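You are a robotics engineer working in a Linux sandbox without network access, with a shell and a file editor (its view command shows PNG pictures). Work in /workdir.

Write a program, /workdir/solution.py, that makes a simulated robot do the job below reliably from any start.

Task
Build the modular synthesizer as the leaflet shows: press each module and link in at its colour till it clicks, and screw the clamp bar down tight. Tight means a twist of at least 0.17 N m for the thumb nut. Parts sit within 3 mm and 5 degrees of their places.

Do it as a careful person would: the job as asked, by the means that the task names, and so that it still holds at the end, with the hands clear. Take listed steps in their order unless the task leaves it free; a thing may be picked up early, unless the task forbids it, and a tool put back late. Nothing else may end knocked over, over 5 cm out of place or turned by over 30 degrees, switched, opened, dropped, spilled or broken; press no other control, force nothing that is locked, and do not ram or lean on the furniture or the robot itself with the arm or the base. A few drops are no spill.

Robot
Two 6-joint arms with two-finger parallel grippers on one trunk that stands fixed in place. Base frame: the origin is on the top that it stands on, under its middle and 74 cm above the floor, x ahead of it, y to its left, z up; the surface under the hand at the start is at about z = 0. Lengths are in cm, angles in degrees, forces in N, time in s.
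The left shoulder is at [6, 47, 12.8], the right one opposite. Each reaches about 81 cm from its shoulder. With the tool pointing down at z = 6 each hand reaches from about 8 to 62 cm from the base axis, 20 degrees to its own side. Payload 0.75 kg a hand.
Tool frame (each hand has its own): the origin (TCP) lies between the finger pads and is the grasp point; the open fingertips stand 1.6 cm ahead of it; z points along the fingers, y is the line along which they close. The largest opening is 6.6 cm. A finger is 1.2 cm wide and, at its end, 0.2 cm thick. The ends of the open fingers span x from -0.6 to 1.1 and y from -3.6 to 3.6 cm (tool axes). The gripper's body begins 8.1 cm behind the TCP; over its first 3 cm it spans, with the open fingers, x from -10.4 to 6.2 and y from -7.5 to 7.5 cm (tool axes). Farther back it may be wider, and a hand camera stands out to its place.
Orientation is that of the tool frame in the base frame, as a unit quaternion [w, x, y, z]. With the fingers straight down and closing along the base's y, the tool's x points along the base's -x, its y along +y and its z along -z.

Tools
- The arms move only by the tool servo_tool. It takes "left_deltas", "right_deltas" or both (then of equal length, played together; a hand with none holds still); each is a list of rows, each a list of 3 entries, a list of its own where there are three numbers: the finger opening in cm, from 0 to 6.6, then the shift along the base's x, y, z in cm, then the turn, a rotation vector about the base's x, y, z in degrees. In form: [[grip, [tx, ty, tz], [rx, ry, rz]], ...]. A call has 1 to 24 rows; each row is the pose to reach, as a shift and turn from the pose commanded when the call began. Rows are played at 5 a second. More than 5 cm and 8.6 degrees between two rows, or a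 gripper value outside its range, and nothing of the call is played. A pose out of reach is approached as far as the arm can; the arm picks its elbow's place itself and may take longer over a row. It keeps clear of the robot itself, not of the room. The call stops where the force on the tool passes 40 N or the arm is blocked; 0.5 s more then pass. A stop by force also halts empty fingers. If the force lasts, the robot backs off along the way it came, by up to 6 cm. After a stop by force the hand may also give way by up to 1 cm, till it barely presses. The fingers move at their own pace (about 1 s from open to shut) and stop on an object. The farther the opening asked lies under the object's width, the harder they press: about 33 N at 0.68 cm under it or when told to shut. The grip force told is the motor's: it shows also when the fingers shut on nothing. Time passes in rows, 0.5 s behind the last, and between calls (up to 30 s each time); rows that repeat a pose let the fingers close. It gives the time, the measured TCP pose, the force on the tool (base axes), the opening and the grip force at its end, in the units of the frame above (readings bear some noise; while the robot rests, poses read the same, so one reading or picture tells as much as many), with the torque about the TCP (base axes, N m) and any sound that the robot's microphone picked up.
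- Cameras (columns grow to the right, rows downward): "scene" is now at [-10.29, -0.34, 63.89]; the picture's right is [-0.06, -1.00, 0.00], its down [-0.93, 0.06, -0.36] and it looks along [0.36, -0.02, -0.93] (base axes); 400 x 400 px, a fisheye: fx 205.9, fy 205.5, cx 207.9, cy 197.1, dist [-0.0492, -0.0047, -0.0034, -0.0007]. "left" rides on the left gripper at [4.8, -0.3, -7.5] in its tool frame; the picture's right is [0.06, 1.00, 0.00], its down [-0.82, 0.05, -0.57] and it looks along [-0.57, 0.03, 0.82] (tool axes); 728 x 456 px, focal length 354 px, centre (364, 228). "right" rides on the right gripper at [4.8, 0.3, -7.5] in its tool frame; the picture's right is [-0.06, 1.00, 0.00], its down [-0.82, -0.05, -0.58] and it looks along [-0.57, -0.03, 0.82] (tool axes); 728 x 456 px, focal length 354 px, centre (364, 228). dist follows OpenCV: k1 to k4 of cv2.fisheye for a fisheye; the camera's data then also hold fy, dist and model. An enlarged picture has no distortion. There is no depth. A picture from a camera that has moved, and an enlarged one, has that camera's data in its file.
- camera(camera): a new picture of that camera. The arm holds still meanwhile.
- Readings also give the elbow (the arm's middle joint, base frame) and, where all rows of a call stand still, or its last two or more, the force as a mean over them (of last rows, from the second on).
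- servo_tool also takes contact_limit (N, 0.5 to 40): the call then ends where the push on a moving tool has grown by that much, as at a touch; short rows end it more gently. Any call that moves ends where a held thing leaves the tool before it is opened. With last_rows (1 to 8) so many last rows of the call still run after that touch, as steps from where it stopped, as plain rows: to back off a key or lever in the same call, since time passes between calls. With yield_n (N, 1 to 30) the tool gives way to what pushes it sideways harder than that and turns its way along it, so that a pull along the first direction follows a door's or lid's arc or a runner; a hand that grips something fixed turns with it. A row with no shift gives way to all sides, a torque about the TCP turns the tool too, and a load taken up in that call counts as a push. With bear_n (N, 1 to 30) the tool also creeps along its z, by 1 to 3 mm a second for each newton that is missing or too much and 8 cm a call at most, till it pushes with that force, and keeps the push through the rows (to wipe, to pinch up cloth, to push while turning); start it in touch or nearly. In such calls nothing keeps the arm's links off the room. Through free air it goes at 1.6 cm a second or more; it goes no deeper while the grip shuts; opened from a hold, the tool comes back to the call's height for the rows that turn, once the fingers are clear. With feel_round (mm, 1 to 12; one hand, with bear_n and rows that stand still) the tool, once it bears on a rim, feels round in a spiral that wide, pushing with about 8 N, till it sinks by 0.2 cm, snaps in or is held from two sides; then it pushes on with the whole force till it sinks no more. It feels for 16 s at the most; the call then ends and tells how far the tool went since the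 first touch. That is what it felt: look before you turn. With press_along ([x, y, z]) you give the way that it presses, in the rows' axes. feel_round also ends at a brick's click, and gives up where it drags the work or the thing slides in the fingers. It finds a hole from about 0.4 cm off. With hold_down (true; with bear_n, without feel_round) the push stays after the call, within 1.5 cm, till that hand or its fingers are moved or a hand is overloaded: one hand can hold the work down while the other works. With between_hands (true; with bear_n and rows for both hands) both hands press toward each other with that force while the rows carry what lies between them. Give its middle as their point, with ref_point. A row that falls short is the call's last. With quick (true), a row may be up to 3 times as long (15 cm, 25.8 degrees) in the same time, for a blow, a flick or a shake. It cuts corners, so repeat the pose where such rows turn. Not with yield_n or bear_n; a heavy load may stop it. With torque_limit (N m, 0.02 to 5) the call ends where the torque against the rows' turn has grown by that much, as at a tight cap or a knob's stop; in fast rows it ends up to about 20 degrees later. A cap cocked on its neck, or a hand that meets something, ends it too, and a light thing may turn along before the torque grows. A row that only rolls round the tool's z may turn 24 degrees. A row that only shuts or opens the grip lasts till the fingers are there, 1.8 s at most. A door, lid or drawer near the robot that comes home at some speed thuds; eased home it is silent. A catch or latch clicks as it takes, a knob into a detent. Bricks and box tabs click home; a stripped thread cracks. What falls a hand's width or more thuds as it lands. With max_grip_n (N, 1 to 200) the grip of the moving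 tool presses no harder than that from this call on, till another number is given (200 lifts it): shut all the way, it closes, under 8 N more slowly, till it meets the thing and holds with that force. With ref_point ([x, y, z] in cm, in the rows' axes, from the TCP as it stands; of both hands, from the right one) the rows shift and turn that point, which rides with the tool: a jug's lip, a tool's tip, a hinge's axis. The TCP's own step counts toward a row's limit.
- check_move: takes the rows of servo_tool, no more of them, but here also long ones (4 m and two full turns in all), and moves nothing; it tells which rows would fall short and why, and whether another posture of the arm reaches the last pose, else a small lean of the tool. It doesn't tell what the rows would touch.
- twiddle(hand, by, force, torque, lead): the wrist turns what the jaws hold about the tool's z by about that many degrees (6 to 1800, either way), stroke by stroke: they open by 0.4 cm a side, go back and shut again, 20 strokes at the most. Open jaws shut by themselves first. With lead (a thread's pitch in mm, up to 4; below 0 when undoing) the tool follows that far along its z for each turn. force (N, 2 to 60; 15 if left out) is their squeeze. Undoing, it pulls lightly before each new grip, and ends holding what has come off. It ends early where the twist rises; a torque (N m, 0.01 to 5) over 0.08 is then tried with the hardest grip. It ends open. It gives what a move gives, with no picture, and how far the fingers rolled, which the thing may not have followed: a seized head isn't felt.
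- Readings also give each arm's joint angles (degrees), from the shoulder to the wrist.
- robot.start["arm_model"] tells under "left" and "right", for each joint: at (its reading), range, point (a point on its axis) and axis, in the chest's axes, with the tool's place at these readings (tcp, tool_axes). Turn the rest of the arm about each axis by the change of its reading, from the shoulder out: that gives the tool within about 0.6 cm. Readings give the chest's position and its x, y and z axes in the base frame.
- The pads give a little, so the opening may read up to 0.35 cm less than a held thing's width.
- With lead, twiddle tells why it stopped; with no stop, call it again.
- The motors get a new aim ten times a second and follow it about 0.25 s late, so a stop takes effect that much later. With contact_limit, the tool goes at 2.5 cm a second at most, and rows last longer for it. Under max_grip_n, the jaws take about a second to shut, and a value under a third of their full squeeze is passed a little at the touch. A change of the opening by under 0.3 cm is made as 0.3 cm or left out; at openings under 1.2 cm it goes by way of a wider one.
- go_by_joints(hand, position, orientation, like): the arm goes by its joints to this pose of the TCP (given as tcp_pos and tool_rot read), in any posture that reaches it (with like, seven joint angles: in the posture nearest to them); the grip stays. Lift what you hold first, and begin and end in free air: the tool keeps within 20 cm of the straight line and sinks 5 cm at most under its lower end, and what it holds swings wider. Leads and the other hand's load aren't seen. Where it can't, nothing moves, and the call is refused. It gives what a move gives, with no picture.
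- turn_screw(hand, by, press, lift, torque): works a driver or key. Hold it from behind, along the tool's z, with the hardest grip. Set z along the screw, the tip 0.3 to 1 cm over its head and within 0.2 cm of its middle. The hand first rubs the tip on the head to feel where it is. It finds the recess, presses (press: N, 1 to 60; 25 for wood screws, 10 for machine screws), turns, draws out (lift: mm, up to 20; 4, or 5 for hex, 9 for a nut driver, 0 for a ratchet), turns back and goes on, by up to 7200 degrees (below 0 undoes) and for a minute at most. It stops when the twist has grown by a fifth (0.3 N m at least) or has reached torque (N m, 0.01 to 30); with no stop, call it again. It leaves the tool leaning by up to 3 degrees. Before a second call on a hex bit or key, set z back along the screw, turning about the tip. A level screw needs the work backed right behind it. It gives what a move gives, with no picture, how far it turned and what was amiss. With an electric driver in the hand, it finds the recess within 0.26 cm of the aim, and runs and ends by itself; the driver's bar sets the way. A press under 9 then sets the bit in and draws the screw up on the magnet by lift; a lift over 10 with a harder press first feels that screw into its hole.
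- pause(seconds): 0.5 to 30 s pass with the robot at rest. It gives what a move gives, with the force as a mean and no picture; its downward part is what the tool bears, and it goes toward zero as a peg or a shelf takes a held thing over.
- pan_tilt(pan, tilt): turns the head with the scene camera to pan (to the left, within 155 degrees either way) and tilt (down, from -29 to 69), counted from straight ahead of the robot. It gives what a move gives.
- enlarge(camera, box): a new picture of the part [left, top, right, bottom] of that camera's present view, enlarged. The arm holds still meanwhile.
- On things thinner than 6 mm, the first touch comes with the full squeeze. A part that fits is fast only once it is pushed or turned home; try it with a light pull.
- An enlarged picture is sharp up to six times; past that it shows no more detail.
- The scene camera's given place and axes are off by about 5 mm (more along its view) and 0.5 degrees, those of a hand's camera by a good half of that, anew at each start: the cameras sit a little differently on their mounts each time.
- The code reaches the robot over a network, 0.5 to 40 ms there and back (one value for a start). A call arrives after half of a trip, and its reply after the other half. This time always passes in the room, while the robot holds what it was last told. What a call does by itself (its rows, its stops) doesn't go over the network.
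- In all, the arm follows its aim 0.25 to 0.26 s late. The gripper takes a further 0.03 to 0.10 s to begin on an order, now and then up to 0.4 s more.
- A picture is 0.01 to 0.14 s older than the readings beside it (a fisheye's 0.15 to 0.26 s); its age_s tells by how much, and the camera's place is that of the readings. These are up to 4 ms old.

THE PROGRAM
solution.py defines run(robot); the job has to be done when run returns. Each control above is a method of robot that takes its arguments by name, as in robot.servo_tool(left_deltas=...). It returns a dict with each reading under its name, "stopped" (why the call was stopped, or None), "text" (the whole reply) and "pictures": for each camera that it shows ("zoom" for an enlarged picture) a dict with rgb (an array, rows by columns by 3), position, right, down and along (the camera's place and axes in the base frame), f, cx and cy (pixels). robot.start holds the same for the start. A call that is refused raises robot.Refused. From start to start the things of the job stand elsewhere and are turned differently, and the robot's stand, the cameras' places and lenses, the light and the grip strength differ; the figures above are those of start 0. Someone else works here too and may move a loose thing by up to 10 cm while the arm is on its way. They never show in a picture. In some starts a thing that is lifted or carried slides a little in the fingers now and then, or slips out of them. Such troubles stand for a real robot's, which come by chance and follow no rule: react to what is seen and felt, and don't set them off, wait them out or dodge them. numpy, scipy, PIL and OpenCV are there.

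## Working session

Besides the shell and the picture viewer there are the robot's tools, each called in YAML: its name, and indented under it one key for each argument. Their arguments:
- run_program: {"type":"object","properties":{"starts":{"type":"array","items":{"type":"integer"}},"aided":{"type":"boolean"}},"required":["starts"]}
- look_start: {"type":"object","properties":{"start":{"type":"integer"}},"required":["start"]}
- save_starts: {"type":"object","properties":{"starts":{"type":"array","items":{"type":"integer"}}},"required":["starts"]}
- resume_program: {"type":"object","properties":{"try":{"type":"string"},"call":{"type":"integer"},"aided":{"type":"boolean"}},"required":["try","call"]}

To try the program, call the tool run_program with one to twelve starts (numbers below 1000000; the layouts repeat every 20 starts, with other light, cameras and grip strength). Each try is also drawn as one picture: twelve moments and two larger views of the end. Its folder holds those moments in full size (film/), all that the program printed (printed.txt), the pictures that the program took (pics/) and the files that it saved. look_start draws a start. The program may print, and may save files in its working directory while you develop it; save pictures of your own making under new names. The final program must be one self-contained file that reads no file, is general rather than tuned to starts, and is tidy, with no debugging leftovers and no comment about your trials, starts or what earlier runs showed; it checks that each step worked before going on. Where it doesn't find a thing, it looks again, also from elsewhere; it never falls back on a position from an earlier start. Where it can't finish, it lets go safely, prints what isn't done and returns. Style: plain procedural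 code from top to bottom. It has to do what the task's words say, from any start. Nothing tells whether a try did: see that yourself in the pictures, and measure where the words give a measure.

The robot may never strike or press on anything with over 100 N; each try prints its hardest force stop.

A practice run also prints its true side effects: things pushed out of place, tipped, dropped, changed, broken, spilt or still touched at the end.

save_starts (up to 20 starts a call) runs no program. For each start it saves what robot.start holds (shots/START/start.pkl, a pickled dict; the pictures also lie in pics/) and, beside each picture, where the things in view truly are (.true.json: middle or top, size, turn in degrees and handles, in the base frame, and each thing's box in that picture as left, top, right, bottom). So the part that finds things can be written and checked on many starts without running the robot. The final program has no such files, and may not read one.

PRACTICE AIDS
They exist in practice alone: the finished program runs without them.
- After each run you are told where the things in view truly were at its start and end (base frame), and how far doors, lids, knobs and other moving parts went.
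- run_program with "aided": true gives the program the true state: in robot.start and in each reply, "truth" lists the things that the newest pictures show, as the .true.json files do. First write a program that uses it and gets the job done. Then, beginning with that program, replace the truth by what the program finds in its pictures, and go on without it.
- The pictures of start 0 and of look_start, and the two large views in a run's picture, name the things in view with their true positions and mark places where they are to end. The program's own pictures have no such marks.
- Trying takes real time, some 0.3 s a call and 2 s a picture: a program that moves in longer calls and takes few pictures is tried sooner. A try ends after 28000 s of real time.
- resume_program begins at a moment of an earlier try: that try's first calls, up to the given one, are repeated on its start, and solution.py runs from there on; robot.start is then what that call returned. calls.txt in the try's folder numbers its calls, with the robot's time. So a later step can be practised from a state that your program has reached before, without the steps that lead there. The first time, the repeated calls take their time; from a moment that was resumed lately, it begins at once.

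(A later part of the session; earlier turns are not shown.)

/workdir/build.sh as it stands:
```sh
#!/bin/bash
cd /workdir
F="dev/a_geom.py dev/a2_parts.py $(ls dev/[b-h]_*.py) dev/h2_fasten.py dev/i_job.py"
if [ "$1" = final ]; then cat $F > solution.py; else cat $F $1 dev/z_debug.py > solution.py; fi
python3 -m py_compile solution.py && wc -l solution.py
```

View /workdir/view/a.png

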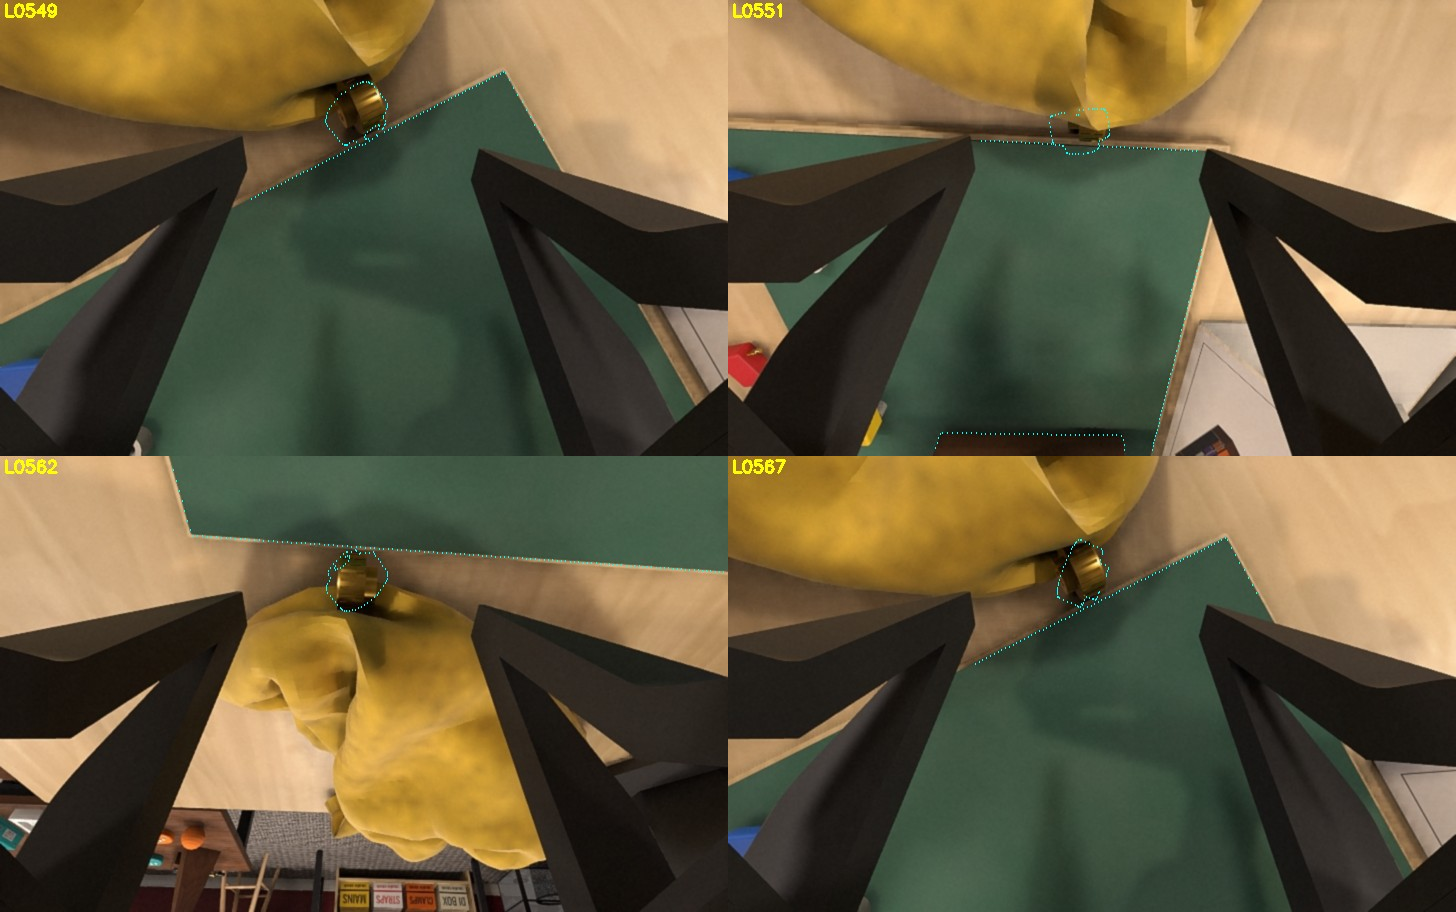

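```bash
cd /workdir; ./build.sh final; awk 'length>120' solution.py | wc -l; grep -n -i -E "debug|trial|run [0-9]|start [0-9]|open\(|pickle|imwrite|truth|TODO|test" solution.py; python3 -m pyflakes solution.py 2>&1 | head; sed -n 1,40p solution.py; cat dev/h2_fasten.py
```

```text
1951 solution.py
0
709:    trials, results, eye = [], [], camera_of(view)[:3, 3]
715:        trials += [(score, pose, rank) for score, pose in sorted(rated, key=lambda entry: -entry[0])[:3]]
716:    for _, thing.pose, rank in sorted(trials, key=lambda entry: -entry[0])[:8]:
python3.13: No module named pyflakes
"""Builds the modular synthesizer: modules, clamp bar, thumb nuts and links, in the leaflet's order.

The kit is modelled as convex solids whose outlines are fitted to the cameras' pictures. That tells where the parts
lie, how a part sits in the fingers and by how much the soft arms are off their readings. Each part is picked up, taken
anew where it lies awkwardly, lowered into its seat and pressed or screwed home; after a mishap it is begun anew.
"""
import contextlib
import itertools
from types import SimpleNamespace

import cv2
import numpy as np
from scipy.linalg import block_diag
from scipy.spatial import ConvexHull
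from scipy.spatial.transform import Rotation

# ---------------------------------------------------------------- poses (4 x 4, cm and degrees)

UP = np.array([0.0, 0.0, 1.0])


def turn(x=0.0, y=0.0, z=0.0):
    """Pose that turns by this rotation vector."""
    pose = np.eye(4)
    pose[:3, :3] = cv2.Rodrigues(np.radians([x, y, z]))[0]
    return pose


def shift(x=0.0, y=0.0, z=0.0):
    pose = np.eye(4)
    pose[:3, 3] = x, y, z
    return pose


def inverse(pose):
    back = np.eye(4)
    back[:3, :3] = pose[:3, :3].T
    back[:3, 3] = -pose[:3, :3].T @ pose[:3, 3]
    return back


# ---------------------------------------------------------------- pressing and screwing

THREAD, LEAD = 0.58, 0.1  # how far a nut has to go down its stud, and how far it goes in a turn
TIGHT, AIMED_TWIST, RESISTING = 0.17, 0.25, 0.07  # N m


def confirm(world, arm, part):
    """Make sure by a look that a part sits in its seat."""
    part.pose = seat = world.case.pose @ part.seat
    look(world, arm, part)
    if part.sighted < 10:
        look_at(world, middle(part), 16, focus=part)
    if part.match < 0.4 or size(gap(seat, part.pose)[:3]) > 0.45 or angle(seat[:3, 2], part.pose[:3, 2]) > 5:
        raise Mishap("it doesn't sit right")


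def press(world, part):
    """Push a part home with the shut fingertips, harder and harder till it clicks."""
    top, options = apply(shift(z=LET_GO[part.kind]) @ part.seat, (0, 0, part.shape.high[2])), []
    for arm, yaw in itertools.product(world.arms, range(0, 360, 90)):
        place = shift(*top) @ turn(z=yaw) @ DOWN @ shift(-0.3, 0, -1.6)
        tool = world.case.pose @ place
        spare = room(standing(world, part), arm, tool, hand_skin(0))
        cost = max(strain(joints_for(arm, shift(z=z) @ tool), 2) for z in (0, 3))
        options.append((cost + size(arm.pose[:3, 3] - tool[:3, 3]) / 100 + (spare < 0.1) * (5 - spare), arm, place))
    cost, arm, place = min(options, key=lambda entry: entry[0])
    if not np.isfinite(cost):
        raise Mishap("neither hand can stand over it")
    call_up(world, arm)
    fingers(world, arm, 0)
    travel(world, arm, shift(z=3.0) @ world.case.pose @ place)
    home_in(world, arm, world.case, lambda: shift(z=2.0) @ world.case.pose @ place)
    sight(world, arm, part)
    if part.kind == "link" and size(gap(world.case.pose @ part.seat, part.pose)[:2]) > 0.45:
        raise Mishap("it stands beside its seat")
    tool = world.case.pose @ place
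    settle(world, arm, shift(z=1.3) @ tool)
    lower(world, arm, tool, 1.3, -LET_GO[part.kind] - 0.5)
    for force in range(9, 33 if part.was_home else 46, 3):
        if world.clicked or arm.pose[2, 3] < tool[2, 3] - LET_GO[part.kind] - 0.6 or bear_down(world, arm, tool, force):
            break
    straight(world, arm, shift(z=2.0) @ tool)
    if not (world.clicked or part.was_home):
        raise Mishap("it didn't click")
    confirm(world, arm, part)


def turning_range(world, arm, tool):
    """The widest span of the last joint's angle over which the hand stands clear at a nut."""
    things, skin, now = [t for t in standing(world) if t.kind != "nut"], hand_skin(3.5), joints_for(arm, tool)[5]
    angles = np.arange(LOW[5] + 4, HIGH[5] - 4, 10)
    clear = [room(things, arm, tool @ turn(z=roll - now), skin) > 0 for roll in angles]
    spans = itertools.groupby(zip(angles, clear), lambda entry: entry[1])
    widest = max(([roll for roll, _ in span] for free, span in spans if free), key=len, default=[])
    if len(widest) < 5:
        raise Mishap("there is no room to turn it")
    return widest[0], widest[-1]


def roll_to(world, arm, roll):
    """Turn the last joint alone."""
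    path = np.linspace(arm.aim, np.append(arm.aim[:5], roll), int(abs(roll - arm.aim[5]) / 7) + 2)[1:]
    if play(world, arm, path, touching=True):
        raise Mishap("the wrist was stopped")


def stroke(world, part, last):
    """Turn the held nut on till the wrist is at its last angle or the nut stands; tells the hardest twist that it took.

    The twist is what the wrist's torque has beyond its usual value, which is the joint's own friction.
    Fingers that slip on a tight nut roll off it sideways.
    """
    arm, twists, free = part.arm, [0.0], part.arm.pose[:2, 3]
    slacken(world, arm)
    while (arm.aim[5] < last - 1 and np.mean(twists[-2:]) < AIMED_TWIST
           and sum(twist > RESISTING for twist in twists) < 10):
        step = min(4 if max(twists[-3:]) > RESISTING else 18, last - arm.aim[5])
        roll_to(world, arm, arm.aim[5] + step)
        part.turned += step
        part.torques.append(arm.torque[2])
        twists.append(arm.torque[2] - np.median(part.torques[:30]))
        if max(twists) < RESISTING:
            free = arm.pose[:2, 3]
        if not holding(arm) or (max(twists) > 1.5 * RESISTING and size(arm.pose[:2, 3] - free) > 0.45):
            break
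    return max(np.convolve(twists, (0.5, 0.5)))


def start_thread(world, part):
    """Give a nut that has just been set on its stud the first stroke."""
    arm = part.arm
    part.hold, part.turned, part.torques, part.twists, arm.load = arm.hold, 0.0, [], [], None
    stroke(world, part, turning_range(world, arm, arm.pose)[1])


def screw(world, part):
    """Run a nut down its stud, stroke by stroke, till it takes more than the twist that is asked for."""
    def tool(roll):
        part.pose = world.case.pose @ part.seat @ shift(z=max(THREAD - LEAD * part.turned / 360, 0))
        pose = part.pose @ part.hold.pose
        return pose @ turn(z=roll - joints_for(arm, pose)[5])

    arm, twists, opening = part.arm, part.twists, part.hold.width + SIDE_ROOM
    first, last = turning_range(world, arm, tool(0))
    call_up(world, arm)
    arm.hold = part.hold
    fingers(world, arm, opening)
    travel(world, arm, shift(z=STAND_OFF) @ tool(first))
    home_in(world, arm, world.case, lambda: shift(z=2) @ tool(first))
    settle(world, arm, tool(first))
    for _ in range(int(3200 / (last - first))):
        home_in(world, arm, world.case, lambda: tool(first))
        fingers(world, arm, 0, touching=True)
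        if not holding(arm):
            raise Mishap("the fingers missed it")
        twists.append(stroke(world, part, last))
        if twists[-1] >= AIMED_TWIST or sum(twist > TIGHT for twist in twists) > 2:
            break
        fingers(world, arm, opening, touching=True)
        roll_to(world, arm, first)
        arm.aim = arm.joints
    let_go(world, arm)
    if max(twists) < TIGHT:
        raise Mishap("it doesn't get tight")
    confirm(world, arm, part)
    print(f"{part.name}: tight at {max(twists):.2f} N m")
```

```bash
cd /workdir; grep -n "trials" dev/*.py; grep -n "guesses" dev/*.py; sed -i 's/\btrials\b/guesses/g' dev/d_find.py; ./build.sh final; awk 'length>120' solution.py | wc -l; sed -n 700,730p solution.py; cp -r dev old/dev_ctx10; cp solution.py old/final_v2.py
```

```text
dev/d_find.py:120:    trials, results, eye = [], [], camera_of(view)[:3, 3]
dev/d_find.py:126:        trials += [(score, pose, rank) for score, pose in sorted(rated, key=lambda entry: -entry[0])[:3]]
dev/d_find.py:127:    for _, thing.pose, rank in sorted(trials, key=lambda entry: -entry[0])[:8]:
1951 solution.py
0
    changes = np.repeat([shift(*spot) @ turn(z=yaw) @ shift(*-spot) for yaw in turns], len(steps) ** 2, axis=0)
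    changes[:, :2, 3] += np.tile(list(itertools.product(steps, steps)), (len(turns), 1))
    scores = rate(view, edge, changes, max(2.5, 0.6 * (steps[1] - steps[0]) * scale), 120)
    thing.pose = changes[scores.argmax()] @ thing.pose
    return scores.max()


def hunt(world, view, thing, spot, radius, rests):
    """Try these ways for a part to lie about a spot; it is left at the pose that suits the view best."""
    guesses, results, eye = [], [], camera_of(view)[:3, 3]
    for rank, rest in enumerate(rests):
        rated = []
        for yaw in range(0, 20 if thing.kind == "nut" and abs(rest[2, 2]) > 0.99 else 360, 20):
            thing.pose = resting(thing, rest, yaw, spot)
            rated.append((nudge(world, view, thing, radius, 7), thing.pose))
        guesses += [(score, pose, rank) for score, pose in sorted(rated, key=lambda entry: -entry[0])[:3]]
    for _, thing.pose, rank in sorted(guesses, key=lambda entry: -entry[0])[:8]:
        fit([view], standing(world), [thing], [(thing, doubt_of(thing, guessed=True))], (9, 5, 3))
        if thing.kind != "case":
            land(world, thing, eye)
        fit([view], standing(world), [thing], [(thing, doubt_of(thing))], (3,))
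        worth = merit(world, view, thing) * (1.0 if rank < USUAL[thing.kind] else 0.8)
        results.append((worth, thing.pose, thing.sighted, thing.match, thing.likeness))
    best, thing.pose, thing.sighted, thing.match, thing.likeness = max(results, key=lambda entry: entry[0])
    return best


def askew(part):
    """The ways for a part to rest, and to lean on something."""
    tilts = {"case": (), "nut": ((22, 0),), "bar": ((0, 12),)}.get(part.kind, ((28, 0), (-28, 0), (0, 25), (0, -25)))
    rests = RESTS[part.kind]
```

run_program:
  starts: [138,139,140,141,142,143,144,145,146,147,148,149]
  aided: false

```text
start 138: the program ran to its end; ended at 1673 s after 1331 calls; force stops 0; side effects: none; picture: runs/036_start138/film.png
truly, at the start (base frame, cm): synthesizer case middle [33.3, 2.9, 4.5], turned -90.0 degrees; clamp bar middle [20.8, -17.6, 2.4], turned -90.0 degrees; orange oscillator module middle [40.3, -23.1, 2.9], turned 81.0 degrees; purple filter module middle [34.3, 19.9, 4.1], turned -92.0 degrees; white amplifier module middle [34.3, 28.4, 4.1], turned -88.0 degrees; pink output module middle [34.3, -14.1, 4.1], turned -93.0 degrees; thumb nut middle [13.1, -0.6, 0.8], turned -6.0 degrees; thumb nut middle [15.2, -5.1, 0.8], turned 170.0 degrees; red shorting link middle [18.4, 25.7, 1.7], turned 55.0 degrees; yellow shorting link middle [20.4, 17.3, 1.7], turned 120.0 degrees; blue shorting link middle [8.2, 24.5, 0.6], turned 129.0 degrees; synthesizer kit board middle [30.8, 2.9, 1.0], turned -90.0 degrees; synthesizer leaflet middle [53.9, 2.9, 13.3], turned -90.0 degrees; yellow kids t-shirt middle [31.2, 47.7, 2.7], its own corners (two of the hem, then the upper outer ends) [[24.3, 49.2, 0.1], [37.8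, 58.7, 0.7], [38.8, 45.0, 0.2], [31.0, 46.4, 0.1]], the middle of its top edge [37.4, 44.9, 0.6], 20% lying open
truly, at the end (base frame, cm): synthesizer case middle [33.2, 3.0, 4.5], turned -89.0 degrees; clamp bar middle [38.8, 3.2, 6.1], turned -89.0 degrees; orange oscillator module middle [33.1, 8.6, 4.9], turned -89.0 degrees; purple filter module middle [33.2, 4.9, 5.0], turned -89.0 degrees; white amplifier module middle [33.2, 1.2, 4.9], turned -89.0 degrees; pink output module middle [33.3, -2.5, 5.0], turned -89.0 degrees; thumb nut middle [38.7, 12.1, 7.3], turned -101.0 degrees; red shorting link middle [18.4, 25.7, 1.7], turned 55.0 degrees; yellow shorting link middle [20.4, 17.4, 1.7], turned 120.0 degrees; blue shorting link middle [8.2, 24.5, 0.6], turned 129.0 degrees; yellow kids t-shirt middle [31.2, 47.7, 2.7], its own corners (two of the hem, then the upper outer ends) [[24.3, 49.2, 0.1], [37.8, 58.7, 0.7], [38.8, 45.0, 0.2], [31.0, 46.4, 0.1]], the middle of its top edge [37.4, 44.9, 0.6], 20% lying open
clamp bar: the fingers missed it
clamp bar: the fingers missed it
clamp bar: the fingers missed it
clamp bar: the fingers missed it
clamp bar: the fingers missed it
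clamp bar: the fingers missed it
clamp bar: the fingers missed it
clamp bar: the fingers missed it
clamp bar: the fingers missed it
clamp bar: the fingers missed it
clamp bar: the fingers missed it
left thumb nut: tight at 0.28 N m
right thumb nut: the fingers missed it
right thumb nut: the fingers missed it
right thumb nut: the fingers missed it
right thumb nut: the fingers missed it
right thumb nut: the fingers missed it
right thumb nut: the fingers missed it
right thumb nut: the fingers missed it
right thumb nut: the fingers missed it
right thumb nut: the fingers missed it
right thumb nut: the fingers missed it
right thumb nut: the fingers missed it
right thumb nut: the fingers missed it
Not done: right thumb nut, blue link, yellow link, red link

start 139: the program ran to its end; ended at 1634 s after 1316 calls; force stops 0; side effects: none; picture: runs/036_start139/film.png
truly, at the start (base frame, cm): synthesizer case middle [31.3, 6.4, 4.5], turned 2.0 degrees; clamp bar middle [20.8, -17.6, 2.4], turned -90.0 degrees; orange oscillator module middle [36.1, -29.7, 3.0], turned -78.0 degrees; purple filter module middle [32.3, 20.2, 2.9], turned -109.0 degrees; white amplifier module middle [34.3, 28.4, 4.1], turned -88.0 degrees; pink output module middle [34.3, -14.1, 4.1], turned -93.0 degrees; thumb nut middle [13.0, -3.6, 0.8], turned 152.0 degrees; thumb nut middle [15.6, -15.5, 0.8], turned 135.0 degrees; red shorting link middle [10.7, 18.3, 0.6], turned 93.0 degrees; blue shorting link middle [19.9, 22.1, 1.7], turned 83.0 degrees; synthesizer kit board middle [30.8, 2.9, 1.0], turned -90.0 degrees; synthesizer leaflet middle [54.2, 1.8, 13.3], turned -91.0 degrees; yellow kids t-shirt middle [31.2, 47.7, 2.7], its own corners (two of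 the hem, then the upper outer ends) [[24.3, 49.2, 0.1], [37.8, 58.7, 0.7], [38.8, 45.0, 0.2], [31.0, 46.4, 0.1]], the middle of its top edge [37.4, 44.9, 0.6], 20% lying open
truly, at the end (base frame, cm): synthesizer case middle [31.2, 6.9, 4.5], turned 0.0 degrees; clamp bar middle [31.2, 12.5, 6.1], turned 0.0 degrees; orange oscillator module middle [25.6, 6.9, 4.9], turned 1.0 degrees; purple filter module middle [29.3, 6.9, 4.9], turned 0.0 degrees; white amplifier module middle [33.0, 6.9, 4.9], turned 0.0 degrees; pink output module middle [36.7, 6.9, 4.9], turned 1.0 degrees; thumb nut middle [40.1, 12.6, 7.3], turned 110.0 degrees; thumb nut middle [22.1, 12.5, 7.3], turned -153.0 degrees; red shorting link middle [27.5, 2.2, 6.9], turned 1.0 degrees; yellow shorting link middle [31.2, 2.2, 6.9], turned 0.0 degrees; blue shorting link middle [34.9, 2.2, 6.9], turned 180.0 degrees; yellow kids t-shirt middle [31.2, 47.7, 2.7], its own corners (two of the hem, then the upper outer ends) [[24.3, 49.2, 0.1], [37.8, 58.7, 0.7], [38.8, 45.0, 0.2], [31.0, 46.4, 0.1]], the middle of its top edge [37.4, 44.9, 0.6], 20% lying open
left thumb nut: tight at 0.37 N m
right thumb nut: tight at 0.27 N m
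All parts are fitted.

start 140: the program ran to its end; ended at 1625 s after 1318 calls; force stops 0; side effects: none; picture: runs/036_start140/film.png
truly, at the start (base frame, cm): synthesizer case middle [33.3, 2.9, 4.5], turned -90.0 degrees; clamp bar middle [20.8, -17.6, 2.4], turned -90.0 degrees; orange oscillator module middle [36.3, -26.0, 2.9], turned -144.0 degrees; purple filter module middle [35.4, 20.5, 2.9], turned 75.0 degrees; white amplifier module middle [38.8, 30.6, 2.9], turned 56.0 degrees; pink output module middle [31.6, -12.4, 2.9], turned 98.0 degrees; red shorting link middle [9.7, 20.0, 0.6], turned 174.0 degrees; blue shorting link middle [10.6, 25.8, 0.6], turned 124.0 degrees; yellow kids t-shirt middle [31.2, 47.7, 2.7], its own corners (two of the hem, then the upper outer ends) [[24.3, 49.2, 0.1], [37.8, 58.7, 0.7], [38.8, 45.0, 0.2], [31.0, 46.4, 0.1]], the middle of its top edge [37.4, 44.9, 0.6], 20% lying open; synthesizer kit board middle [30.8, 2.9, 1.0], turned -90.0 degrees; synthesizer leaflet middle [54.5, -0.9, 13.3], turned -90.0 degrees; stickers stock case middle [73.5, -25.0, 4.0], turned 0.0 degrees
truly, at the end (base frame, cm): synthesizer case middle [33.2, 2.9, 4.5], turned -90.0 degrees; clamp bar middle [38.8, 2.7, 6.1], turned 90.0 degrees; orange oscillator module middle [33.2, 8.4, 4.9], turned -91.0 degrees; purple filter module middle [33.2, 4.7, 4.9], turned -91.0 degrees; white amplifier module middle [33.2, 1.0, 4.9], turned -90.0 degrees; pink output module middle [33.2, -2.7, 4.9], turned -90.0 degrees; thumb nut middle [38.8, -6.2, 7.3], turned -161.0 degrees; thumb nut middle [39.0, 11.8, 7.3], turned 68.0 degrees; red shorting link middle [28.5, 6.6, 6.9], turned 89.0 degrees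; yellow shorting link middle [28.5, 2.9, 6.9], turned -90.0 degrees; blue shorting link middle [28.5, -0.8, 6.9], turned 89.0 degrees; yellow kids t-shirt middle [31.2, 47.7, 2.7], its own corners (two of the hem, then the upper outer ends) [[24.3, 49.2, 0.1], [37.8, 58.7, 0.7], [38.8, 45.0, 0.2], [31.0, 46.4, 0.1]], the middle of its top edge [37.4, 44.9, 0.6], 20% lying open
orange module: the orange module isn't where it was
left thumb nut: tight at 0.26 N m
right thumb nut: tight at 0.25 N m
All parts are fitted.

start 141: the program ran to its end; ended at 1493 s after 1235 calls; force stops 0; side effects: none; picture: runs/036_start141/film.png
truly, at the start (base frame, cm): synthesizer case middle [33.3, 2.9, 4.5], turned -90.0 degrees; clamp bar middle [20.8, -17.6, 2.4], turned -90.0 degrees; orange oscillator module middle [39.2, -27.7, 2.9], turned -168.0 degrees; purple filter module middle [34.3, 19.9, 4.1], turned -92.0 degrees; white amplifier module middle [35.1, 32.2, 2.9], turned -96.0 degrees; pink output module middle [34.3, -14.1, 4.1], turned -93.0 degrees; red shorting link middle [16.8, 22.6, 0.9], turned -45.0 degrees; blue shorting link middle [30.7, 25.5, 1.7], turned 107.0 degrees; synthesizer kit board middle [30.8, 2.9, 1.0], turned -90.0 degrees; synthesizer leaflet middle [53.9, 2.9, 13.3], turned -90.0 degrees; yellow kids t-shirt middle [31.2, 47.7, 2.7], its own corners (two of the hem, then the upper outer ends) [[24.3, 49.2, 0.1], [37.8, 58.7, 0.7], [38.8, 45.0, 0.2], [31.0, 46.4, 0.1]], the middle of its top edge [37.4, 44.9, 0.6], 20% lying open
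truly, at the end (base frame, cm): synthesizer case middle [33.2, 3.1, 4.5], turned -89.0 degrees; clamp bar middle [38.9, 3.2, 6.1], turned 91.0 degrees; orange oscillator module middle [33.1, 8.7, 4.9], turned -89.0 degrees; purple filter module middle [33.2, 5.0, 4.9], turned -89.0 degrees; white amplifier module middle [33.3, 1.3, 4.9], turned -89.0 degrees; pink output module middle [33.4, -2.4, 4.9], turned -89.0 degrees; thumb nut middle [39.1, -5.7, 7.3], turned 77.0 degrees; thumb nut middle [38.7, 12.3, 7.3], turned -107.0 degrees; red shorting link middle [28.5, 6.7, 6.9], turned 89.0 degrees; yellow shorting link middle [28.5, 3.0, 6.9], turned 91.0 degrees; blue shorting link middle [28.6, -0.7, 6.9], turned 90.0 degrees; yellow kids t-shirt middle [31.2, 47.7, 2.7], its own corners (two of the hem, then the upper outer ends) [[24.3, 49.2, 0.1], [37.8, 58.7, 0.7], [38.8, 45.0, 0.2], [31.0, 46.4, 0.1]], the middle of its top edge [37.4, 44.9, 0.6], 20% lying open
left thumb nut: tight at 0.30 N m
right thumb nut: tight at 0.29 N m
All parts are fitted.

start 142: the program ran to its end; ended at 1375 s after 1152 calls; force stops 0; side effects: none; picture: runs/036_start142/film.png
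truly, at the start (base frame, cm): synthesizer case middle [33.3, 2.9, 4.5], turned -90.0 degrees; clamp bar middle [20.8, -17.6, 2.4], turned -90.0 degrees; orange oscillator module middle [32.9, -30.5, 2.8], turned -64.0 degrees; purple filter module middle [34.3, 19.9, 4.1], turned -92.0 degrees; white amplifier module middle [34.3, 28.4, 4.1], turned -88.0 degrees; pink output module middle [34.3, -14.1, 4.1], turned -93.0 degrees; thumb nut middle [13.4, 9.1, 0.8], turned -69.0 degrees; red shorting link middle [7.5, 21.3, 0.6], turned -63.0 degrees; yellow shorting link middle [12.9, 15.5, 0.6], turned -111.0 degrees; blue shorting link middle [19.1, 26.8, 1.7], turned -161.0 degrees; synthesizer kit board middle [30.8, 2.9, 1.0], turned -90.0 degrees; yellow kids t-shirt middle [31.2, 47.7, 2.7], its own corners (two of the hem, then the upper outer ends) [[24.3, 49.2, 0.1], [37.8, 58.7, 0.7], [38.8, 45.0, 0.2], [31.0, 46.4, 0.1]], the middle of its top edge [37.4, 44.9, 0.6], 20% lying open; synthesizer leaflet middle [53.9, 2.9, 13.3], turned -90.0 degrees
truly, at the end (base frame, cm): synthesizer case middle [33.3, 3.1, 4.5], turned -89.0 degrees; clamp bar middle [39.0, 3.2, 6.1], turned 91.0 degrees; orange oscillator module middle [33.2, 8.6, 4.9], turned -89.0 degrees; purple filter module middle [33.3, 4.9, 4.9], turned -89.0 degrees; white amplifier module middle [33.3, 1.2, 4.9], turned -89.0 degrees; pink output module middle [33.3, -2.5, 4.9], turned -89.0 degrees; thumb nut middle [39.1, -5.9, 7.3], turned 121.0 degrees; thumb nut middle [38.9, 12.1, 7.3], turned -74.0 degrees; red shorting link middle [28.5, 6.7, 6.9], turned 88.0 degrees; yellow shorting link middle [28.6, 3.0, 6.9], turned 89.0 degrees; blue shorting link middle [28.6, -0.7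, 6.9], turned 90.0 degrees; yellow kids t-shirt middle [31.2, 47.7, 2.7], its own corners (two of the hem, then the upper outer ends) [[24.3, 49.2, 0.1], [37.8, 58.7, 0.7], [38.8, 45.0, 0.2], [31.0, 46.4, 0.1]], the middle of its top edge [37.4, 44.9, 0.6], 20% lying open
left thumb nut: tight at 0.26 N m
right thumb nut: tight at 0.31 N m
All parts are fitted.

start 143: the program ran to its end; ended at 1616 s after 1338 calls; force stops 0; side effects: none; picture: runs/036_start143/film.png
truly, at the start (base frame, cm): synthesizer case middle [33.3, -7.1, 4.5], turned -90.0 degrees; clamp bar middle [20.8, -27.6, 2.4], turned -90.0 degrees; orange oscillator module middle [30.3, -38.3, 2.9], turned 54.0 degrees; purple filter module middle [34.3, 9.9, 4.1], turned -92.0 degrees; white amplifier module middle [36.2, 16.1, 2.9], turned 98.0 degrees; pink output module middle [35.4, -27.9, 2.9], turned 78.0 degrees; thumb nut middle [14.7, -14.4, 0.8], turned -17.0 degrees; thumb nut middle [14.4, -23.9, 0.8], turned 47.0 degrees; red shorting link middle [22.5, 10.0, 1.7], turned 166.0 degrees; blue shorting link middle [14.5, 27.6, 0.6], turned -56.0 degrees; synthesizer kit board middle [30.8, -7.1, 1.0], turned -90.0 degrees; yellow kids t-shirt middle [31.2, 37.7, 2.7], its own corners (two of the hem, then the upper outer ends) [[24.3, 39.2, 0.1], [37.8, 48.7, 0.7], [38.8, 35.0, 0.2], [31.0, 36.4, 0.1]], the middle of its top edge [37.4, 34.9, 0.6], 20% lying open; synthesizer leaflet middle [54.2, -8.6, 13.3], turned -89.0 degrees
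truly, at the end (base frame, cm): synthesizer case middle [33.1, -6.9, 4.5], turned -88.0 degrees; clamp bar middle [38.8, -6.6, 6.1], turned 92.0 degrees; orange oscillator module middle [32.9, -1.4, 4.9], turned -88.0 degrees; purple filter module middle [33.0, -5.1, 4.9], turned -88.0 degrees; white amplifier module middle [33.1, -8.8, 4.9], turned -88.0 degrees; pink output module middle [33.3, -12.5, 4.9], turned -88.0 degrees; thumb nut middle [39.1, -15.7, 7.3], turned 71.0 degrees; thumb nut middle [38.5, 2.3, 7.3], turned -12.0 degrees; red shorting link middle [28.2, -3.4, 6.9], turned 93.0 degrees; yellow shorting link middle [28.4, -7.1, 6.9], turned -89.0 degrees; blue shorting link middle [28.5, -10.8, 6.9], turned 92.0 degrees; yellow kids t-shirt middle [31.2, 37.7, 2.7], its own corners (two of the hem, then the upper outer ends) [[24.3, 39.2, 0.1], [37.8, 48.7, 0.7], [38.8, 35.0, 0.2], [31.0, 36.4, 0.1]], the middle of its top edge [37.4, 34.9, 0.6], 20% lying open
left thumb nut: tight at 0.28 N m
right thumb nut: tight at 0.25 N m
All parts are fitted.

start 144: the program ran to its end; ended at 1529 s after 1224 calls; force stops 0; side effects: none; picture: runs/036_start144/film.png
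truly, at the start (base frame, cm): synthesizer case middle [33.3, -7.1, 4.5], turned -90.0 degrees; clamp bar middle [20.8, -27.6, 2.4], turned -90.0 degrees; orange oscillator module middle [25.2, -39.4, 2.9], turned -1.0 degrees; purple filter module middle [34.3, 9.9, 4.1], turned -92.0 degrees; white amplifier module middle [36.5, 20.1, 2.9], turned 75.0 degrees; pink output module middle [32.7, -21.6, 2.9], turned 84.0 degrees; thumb nut middle [15.7, 0.8, 0.8], turned 19.0 degrees; red shorting link middle [11.6, 17.8, 0.6], turned 147.0 degrees; yellow shorting link middle [22.3, 6.9, 2.4], turned -90.0 degrees; blue shorting link middle [19.3, 23.9, 1.7], turned -15.0 degrees; synthesizer kit board middle [30.8, -7.1, 1.0], turned -90.0 degrees; synthesizer leaflet middle [54.8, -4.8, 13.3], turned -90.0 degrees; yellow kids t-shirt middle [31.2, 37.7, 2.7], its own corners (two of the hem, then the upper outer ends) [[24.3, 39.2, 0.1], [37.8, 48.7, 0.7], [38.8, 35.0, 0.2], [31.0, 36.4, 0.1]], the middle of its top edge [37.4, 34.9, 0.6], 20% lying open
truly, at the end (base frame, cm): synthesizer case middle [32.8, -6.9, 4.5], turned -89.0 degrees; clamp bar middle [38.4, -6.8, 6.1], turned 91.0 degrees; orange oscillator module middle [32.7, -1.4, 4.9], turned -89.0 degrees; purple filter module middle [32.8, -5.1, 4.9], turned -89.0 degrees; white amplifier module middle [32.9, -8.8, 4.9], turned -89.0 degrees; pink output module middle [32.9, -12.5, 4.9], turned -89.0 degrees; thumb nut middle [38.4, 2.2, 7.3], turned -11.0 degrees; thumb nut middle [38.7, -15.8, 7.3], turned 94.0 degrees; red shorting link middle [28.1, -3.3, 6.9], turned 90.0 degrees; yellow shorting link middle [28.1, -7.0, 6.9], turned -89.0 degrees; blue shorting link middle [28.2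, -10.7, 6.9], turned 92.0 degrees; yellow kids t-shirt middle [31.2, 37.7, 2.7], its own corners (two of the hem, then the upper outer ends) [[24.3, 39.2, 0.1], [37.8, 48.7, 0.7], [38.8, 35.0, 0.2], [31.0, 36.4, 0.1]], the middle of its top edge [37.4, 34.9, 0.6], 20% lying open
purple module: it has slipped in the fingers
left thumb nut: tight at 0.26 N m
right thumb nut: tight at 0.30 N m
All parts are fitted.

start 145: the program ran to its end; ended at 1607 s after 1310 calls; force stops 0; side effects: none; picture: runs/036_start145/film.png
truly, at the start (base frame, cm): synthesizer case middle [33.3, -7.1, 4.5], turned -90.0 degrees; clamp bar middle [20.8, -27.6, 2.4], turned -90.0 degrees; orange oscillator module middle [36.0, -35.0, 2.9], turned 147.0 degrees; purple filter module middle [34.1, 11.9, 2.9], turned -83.0 degrees; white amplifier module middle [34.3, 18.4, 4.1], turned -88.0 degrees; pink output module middle [34.3, -24.1, 4.1], turned -93.0 degrees; thumb nut middle [19.4, -4.1, 1.9], turned -118.0 degrees; red shorting link middle [24.3, 13.1, 1.7], turned -90.0 degrees; yellow shorting link middle [8.9, 6.6, 0.6], turned -96.0 degrees; blue shorting link middle [21.3, 23.8, 1.7], turned 14.0 degrees; synthesizer kit board middle [30.8, -7.1, 1.0], turned -90.0 degrees; synthesizer leaflet middle [54.6, -6.5, 13.3], turned -91.0 degrees; yellow kids t-shirt middle [31.2, 37.7, 2.7], its own corners (two of the hem, then the upper outer ends) [[24.3, 39.2, 0.1], [37.8, 48.7, 0.7], [38.8, 35.0, 0.2], [31.0, 36.4, 0.1]], the middle of its top edge [37.4, 34.9, 0.6], 20% lying open
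truly, at the end (base frame, cm): synthesizer case middle [33.4, -7.0, 4.5], turned -90.0 degrees; clamp bar middle [39.2, -6.9, 6.1], turned 91.0 degrees; orange oscillator module middle [33.4, -1.5, 4.9], turned -90.0 degrees; purple filter module middle [33.4, -5.2, 4.9], turned -90.0 degrees; white amplifier module middle [33.4, -8.9, 4.9], turned -90.0 degrees; pink output module middle [33.5, -12.6, 4.9], turned -90.0 degrees; thumb nut middle [39.1, 2.0, 7.3], turned 120.0 degrees; thumb nut middle [39.2, -16.0, 7.3], turned 5.0 degrees; red shorting link middle [24.4, 13.1, 1.7], turned -90.0 degrees; yellow shorting link middle [8.9, 6.6, 0.6], turned -96.0 degrees; blue shorting link middle [28.8, -10.8, 7.1], turned 89.0 degrees; synthesizer kit board middle [30.9, -7.1, 1.0], turned -90.0 degrees; synthesizer leaflet middle [54.6, -6.5, 13.3], turned -91.0 degrees
left thumb nut: tight at 0.26 N m
right thumb nut: it has slipped out of the fingers
right thumb nut: tight at 0.30 N m
blue link: no clear way for the left hand
blue link: no clear way for the left hand
blue link: no clear way for the left hand
blue link: no clear way for the left hand
blue link: no clear way for the left hand
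blue link: no clear way for the left hand
blue link: no clear way for the left hand
blue link: no clear way for the left hand
blue link: no clear way for the left hand
blue link: no clear way for the left hand
blue link: no clear way for the left hand
blue link: no clear way for the left hand
Not done: blue link, yellow link, red link

start 146: the program ran to its end; ended at 1629 s after 1334 calls; force stops 0; side effects: none; picture: runs/036_start146/film.png
truly, at the start (base frame, cm): synthesizer case middle [33.3, 2.9, 4.5], turned -90.0 degrees; clamp bar middle [20.8, -17.6, 2.4], turned -90.0 degrees; orange oscillator module middle [27.8, -26.2, 2.9], turned 168.0 degrees; purple filter module middle [34.3, 19.9, 4.1], turned -92.0 degrees; white amplifier module middle [32.6, 31.0, 2.9], turned -82.0 degrees; pink output module middle [31.2, -10.9, 2.9], turned -93.0 degrees; red shorting link middle [19.9, 25.4, 1.7], turned 2.0 degrees; yellow shorting link middle [12.3, 15.3, 0.6], turned -174.0 degrees; blue shorting link middle [8.7, 25.1, 0.6], turned -123.0 degrees; synthesizer kit board middle [30.8, 2.9, 1.0], turned -90.0 degrees; synthesizer leaflet middle [53.9, 2.9, 13.3], turned -90.0 degrees; yellow kids t-shirt middle [31.2, 47.7, 2.7], its own corners (two of the hem, then the upper outer ends) [[24.3, 49.2, 0.1], [37.8, 58.7, 0.7], [38.8, 45.0, 0.2], [31.0, 46.4, 0.1]], the middle of its top edge [37.4, 44.9, 0.6], 20% lying open
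truly, at the end (base frame, cm): synthesizer case middle [33.0, 2.9, 4.5], turned -90.0 degrees; clamp bar middle [38.8, 2.8, 6.1], turned -90.0 degrees; orange oscillator module middle [33.0, 8.5, 4.9], turned -90.0 degrees; purple filter module middle [33.0, 4.8, 4.9], turned -90.0 degrees; white amplifier module middle [33.0, 1.1, 4.9], turned -90.0 degrees; pink output module middle [33.0, -2.6, 4.9], turned -90.0 degrees; thumb nut middle [38.8, 11.9, 7.3], turned -149.0 degrees; thumb nut middle [38.7, -6.1, 7.3], turned 171.0 degrees; red shorting link middle [28.3, 6.6, 6.9], turned 89.0 degrees; yellow shorting link middle [28.3, 2.9, 6.9], turned 89.0 degrees; blue shorting link middle [28.3, -0.8, 6.9], turned 88.0 degrees; yellow kids t-shirt middle [31.2, 47.7, 2.7], its own corners (two of the hem, then the upper outer ends) [[24.3, 49.2, 0.1], [37.8, 58.7, 0.7], [38.8, 45.0, 0.2], [31.0, 46.4, 0.1]], the middle of its top edge [37.4, 44.9, 0.6], 20% lying open
pink module: the pink module isn't where it was
left thumb nut: tight at 0.29 N m
right thumb nut: tight at 0.27 N m
All parts are fitted.

start 147: the program ran to its end; ended at 1554 s after 1329 calls; force stops 0; side effects: none; picture: runs/036_start147/film.png
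truly, at the start (base frame, cm): synthesizer case middle [33.3, 2.9, 4.5], turned -90.0 degrees; clamp bar middle [20.8, -17.6, 2.4], turned -90.0 degrees; orange oscillator module middle [32.4, -28.0, 2.9], turned 44.0 degrees; purple filter module middle [34.3, 19.9, 4.1], turned -92.0 degrees; white amplifier module middle [35.9, 27.4, 2.9], turned 81.0 degrees; pink output module middle [34.3, -14.1, 4.1], turned -93.0 degrees; thumb nut middle [16.8, -15.7, 0.8], turned -99.0 degrees; thumb nut middle [13.3, 1.3, 0.8], turned -134.0 degrees; red shorting link middle [7.3, 20.0, 0.6], turned -126.0 degrees; yellow shorting link middle [16.1, 17.9, 0.6], turned 160.0 degrees; blue shorting link middle [4.8, 28.2, 0.6], turned 78.0 degrees; synthesizer kit board middle [30.8, 2.9, 1.0], turned -90.0 degrees; synthesizer leaflet middle [54.2, 1.6, 13.3], turned -89.0 degrees; yellow kids t-shirt middle [31.2, 47.7, 2.7], its own corners (two of the hem, then the upper outer ends) [[24.3, 49.2, 0.1], [37.8, 58.7, 0.7], [38.8, 45.0, 0.2], [31.0, 46.4, 0.1]], the middle of its top edge [37.4, 44.9, 0.6], 20% lying open
truly, at the end (base frame, cm): synthesizer case middle [33.0, 3.0, 4.5], turned -90.0 degrees; clamp bar middle [38.8, 3.0, 6.1], turned 90.0 degrees; orange oscillator module middle [33.1, 8.5, 4.9], turned -91.0 degrees; purple filter module middle [33.0, 4.8, 4.9], turned -90.0 degrees; white amplifier module middle [33.0, 1.1, 4.9], turned -90.0 degrees; pink output module middle [33.0, -2.6, 4.9], turned -90.0 degrees; thumb nut middle [38.8, 12.0, 7.3], turned -14.0 degrees; thumb nut middle [38.7, -6.0, 7.3], turned 32.0 degrees; red shorting link middle [28.3, 6.7, 6.9], turned 89.0 degrees; yellow shorting link middle [28.3, 3.0, 6.9], turned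 87.0 degrees; blue shorting link middle [28.3, -0.7, 6.9], turned 88.0 degrees; yellow kids t-shirt middle [31.2, 47.7, 2.7], its own corners (two of the hem, then the upper outer ends) [[24.3, 49.2, 0.1], [37.8, 58.7, 0.7], [38.8, 45.0, 0.2], [31.0, 46.4, 0.1]], the middle of its top edge [37.4, 44.9, 0.6], 20% lying open
left thumb nut: tight at 0.30 N m
right thumb nut: tight at 0.29 N m
All parts are fitted.

start 148: the program ran to its end; ended at 1424 s after 1145 calls; force stops 0; side effects: none; picture: runs/036_start148/film.png
truly, at the start (base frame, cm): synthesizer case middle [33.3, -7.1, 4.5], turned -90.0 degrees; clamp bar middle [20.8, -27.6, 2.4], turned -90.0 degrees; orange oscillator module middle [37.8, -35.9, 2.9], turned 140.0 degrees; purple filter module middle [34.3, 9.9, 4.1], turned -92.0 degrees; white amplifier module middle [37.7, 20.3, 2.9], turned 65.0 degrees; pink output module middle [34.3, -24.1, 4.1], turned -93.0 degrees; yellow shorting link middle [12.0, 6.3, 0.6], turned -108.0 degrees; blue shorting link middle [17.2, 20.7, 1.2], turned 33.0 degrees; synthesizer kit board middle [30.8, -7.1, 1.0], turned -90.0 degrees; synthesizer leaflet middle [53.9, -7.1, 13.3], turned -90.0 degrees; yellow kids t-shirt middle [31.2, 37.7, 2.7], its own corners (two of the hem, then the upper outer ends) [[24.3, 39.2, 0.1], [37.8, 48.7, 0.7], [38.8, 35.0, 0.2], [31.0, 36.4, 0.1]], the middle of its top edge [37.4, 34.9, 0.6], 20% lying open
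truly, at the end (base frame, cm): synthesizer case middle [33.0, -6.9, 4.5], turned -89.0 degrees; clamp bar middle [38.6, -6.9, 6.1], turned -89.0 degrees; orange oscillator module middle [32.9, -1.4, 4.9], turned -89.0 degrees; purple filter module middle [33.0, -5.1, 4.9], turned -88.0 degrees; white amplifier module middle [33.0, -8.8, 4.9], turned -89.0 degrees; pink output module middle [33.1, -12.5, 4.9], turned -89.0 degrees; thumb nut middle [38.9, -15.8, 7.3], turned 24.0 degrees; thumb nut middle [38.5, 2.2, 7.3], turned 94.0 degrees; red shorting link middle [28.2, -3.4, 6.9], turned 90.0 degrees; yellow shorting link middle [28.3, -7.1, 6.9], turned 92.0 degrees; blue shorting link middle [28.4, -10.8, 6.9], turned 92.0 degrees; yellow kids t-shirt middle [31.2, 37.7, 2.7], its own corners (two of the hem, then the upper outer ends) [[24.3, 39.2, 0.1], [37.8, 48.7, 0.7], [38.8, 35.0, 0.2], [31.0, 36.4, 0.1]], the middle of its top edge [37.4, 34.9, 0.6], 20% lying open
left thumb nut: tight at 0.37 N m
right thumb nut: tight at 0.32 N m
All parts are fitted.

start 149: the program ran to its end; ended at 1547 s after 1250 calls; force stops 0; side effects: none; picture: runs/036_start149/film.png
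truly, at the start (base frame, cm): synthesizer case middle [33.3, -7.1, 4.5], turned -90.0 degrees; clamp bar middle [20.8, -27.6, 2.4], turned -90.0 degrees; orange oscillator module middle [34.3, -35.3, 2.9], turned -136.0 degrees; purple filter module middle [34.3, 9.9, 4.1], turned -92.0 degrees; white amplifier module middle [34.3, 18.4, 4.1], turned -88.0 degrees; pink output module middle [29.8, -24.4, 2.9], turned 73.0 degrees; thumb nut middle [15.0, -14.0, 0.8], turned -74.0 degrees; thumb nut middle [16.7, -20.6, 0.8], turned -68.0 degrees; red shorting link middle [22.1, 10.1, 1.7], turned -81.0 degrees; yellow shorting link middle [6.3, 5.8, 0.6], turned -164.0 degrees; blue shorting link middle [18.8, 23.1, 1.7], turned 145.0 degrees; synthesizer kit board middle [30.8, -7.1, 1.0], turned -90.0 degrees; synthesizer leaflet middle [54.7, 2.9, 13.3], turned -91.0 degrees; yellow kids t-shirt middle [31.2, 37.7, 2.7], its own corners (two of the hem, then the upper outer ends) [[24.3, 39.2, 0.1], [37.8, 48.7, 0.7], [38.8, 35.0, 0.2], [31.0, 36.4, 0.1]], the middle of its top edge [37.4, 34.9, 0.6], 20% lying open
truly, at the end (base frame, cm): synthesizer case middle [33.2, -7.1, 4.5], turned -90.0 degrees; clamp bar middle [38.8, -7.1, 6.1], turned 90.0 degrees; orange oscillator module middle [33.2, -1.5, 4.9], turned -90.0 degrees; purple filter module middle [33.2, -5.2, 4.9], turned -90.0 degrees; white amplifier module middle [33.2, -8.9, 4.9], turned -90.0 degrees; pink output module middle [33.2, -12.6, 4.9], turned -90.0 degrees; thumb nut middle [38.9, -16.1, 7.3], turned 131.0 degrees; thumb nut middle [38.9, 1.9, 7.3], turned -118.0 degrees; red shorting link middle [28.5, -3.3, 6.9], turned 91.0 degrees; yellow shorting link middle [28.5,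 -7.1, 6.9], turned 88.0 degrees; blue shorting link middle [28.5, -10.8, 6.9], turned 88.0 degrees; yellow kids t-shirt middle [31.2, 37.7, 2.7], its own corners (two of the hem, then the upper outer ends) [[24.3, 39.2, 0.1], [37.8, 48.7, 0.7], [38.8, 35.0, 0.2], [31.0, 36.4, 0.1]], the middle of its top edge [37.4, 34.9, 0.6], 20% lying open
left thumb nut: tight at 0.26 N m
right thumb nut: the right thumb nut isn't where it was
right thumb nut: tight at 0.30 N m
All parts are fitted.
```

```bash
cd /workdir; cmp solution.py old/final_v2.py && echo same; ls runs/036_start138 runs/036_start145; ls runs/036_start138/pics | wc -l; head -5 runs/036_start138/calls.txt; wc -l runs/036_start138/calls.txt runs/036_start145/calls.txt
```

```text
same
runs/036_start138:
calls.txt
film
film.png
pics
printed.txt
solution.py

runs/036_start145:
calls.txt
film
film.png
pics
printed.txt
solution.py
644
1 1.4 s servo_tool
2 2.5 s servo_tool
3 3.7 s pan_tilt
4 4.8 s pause
5 4.8 s camera
 1331 runs/036_start138/calls.txt
 1310 runs/036_start145/calls.txt
 2641 total
```

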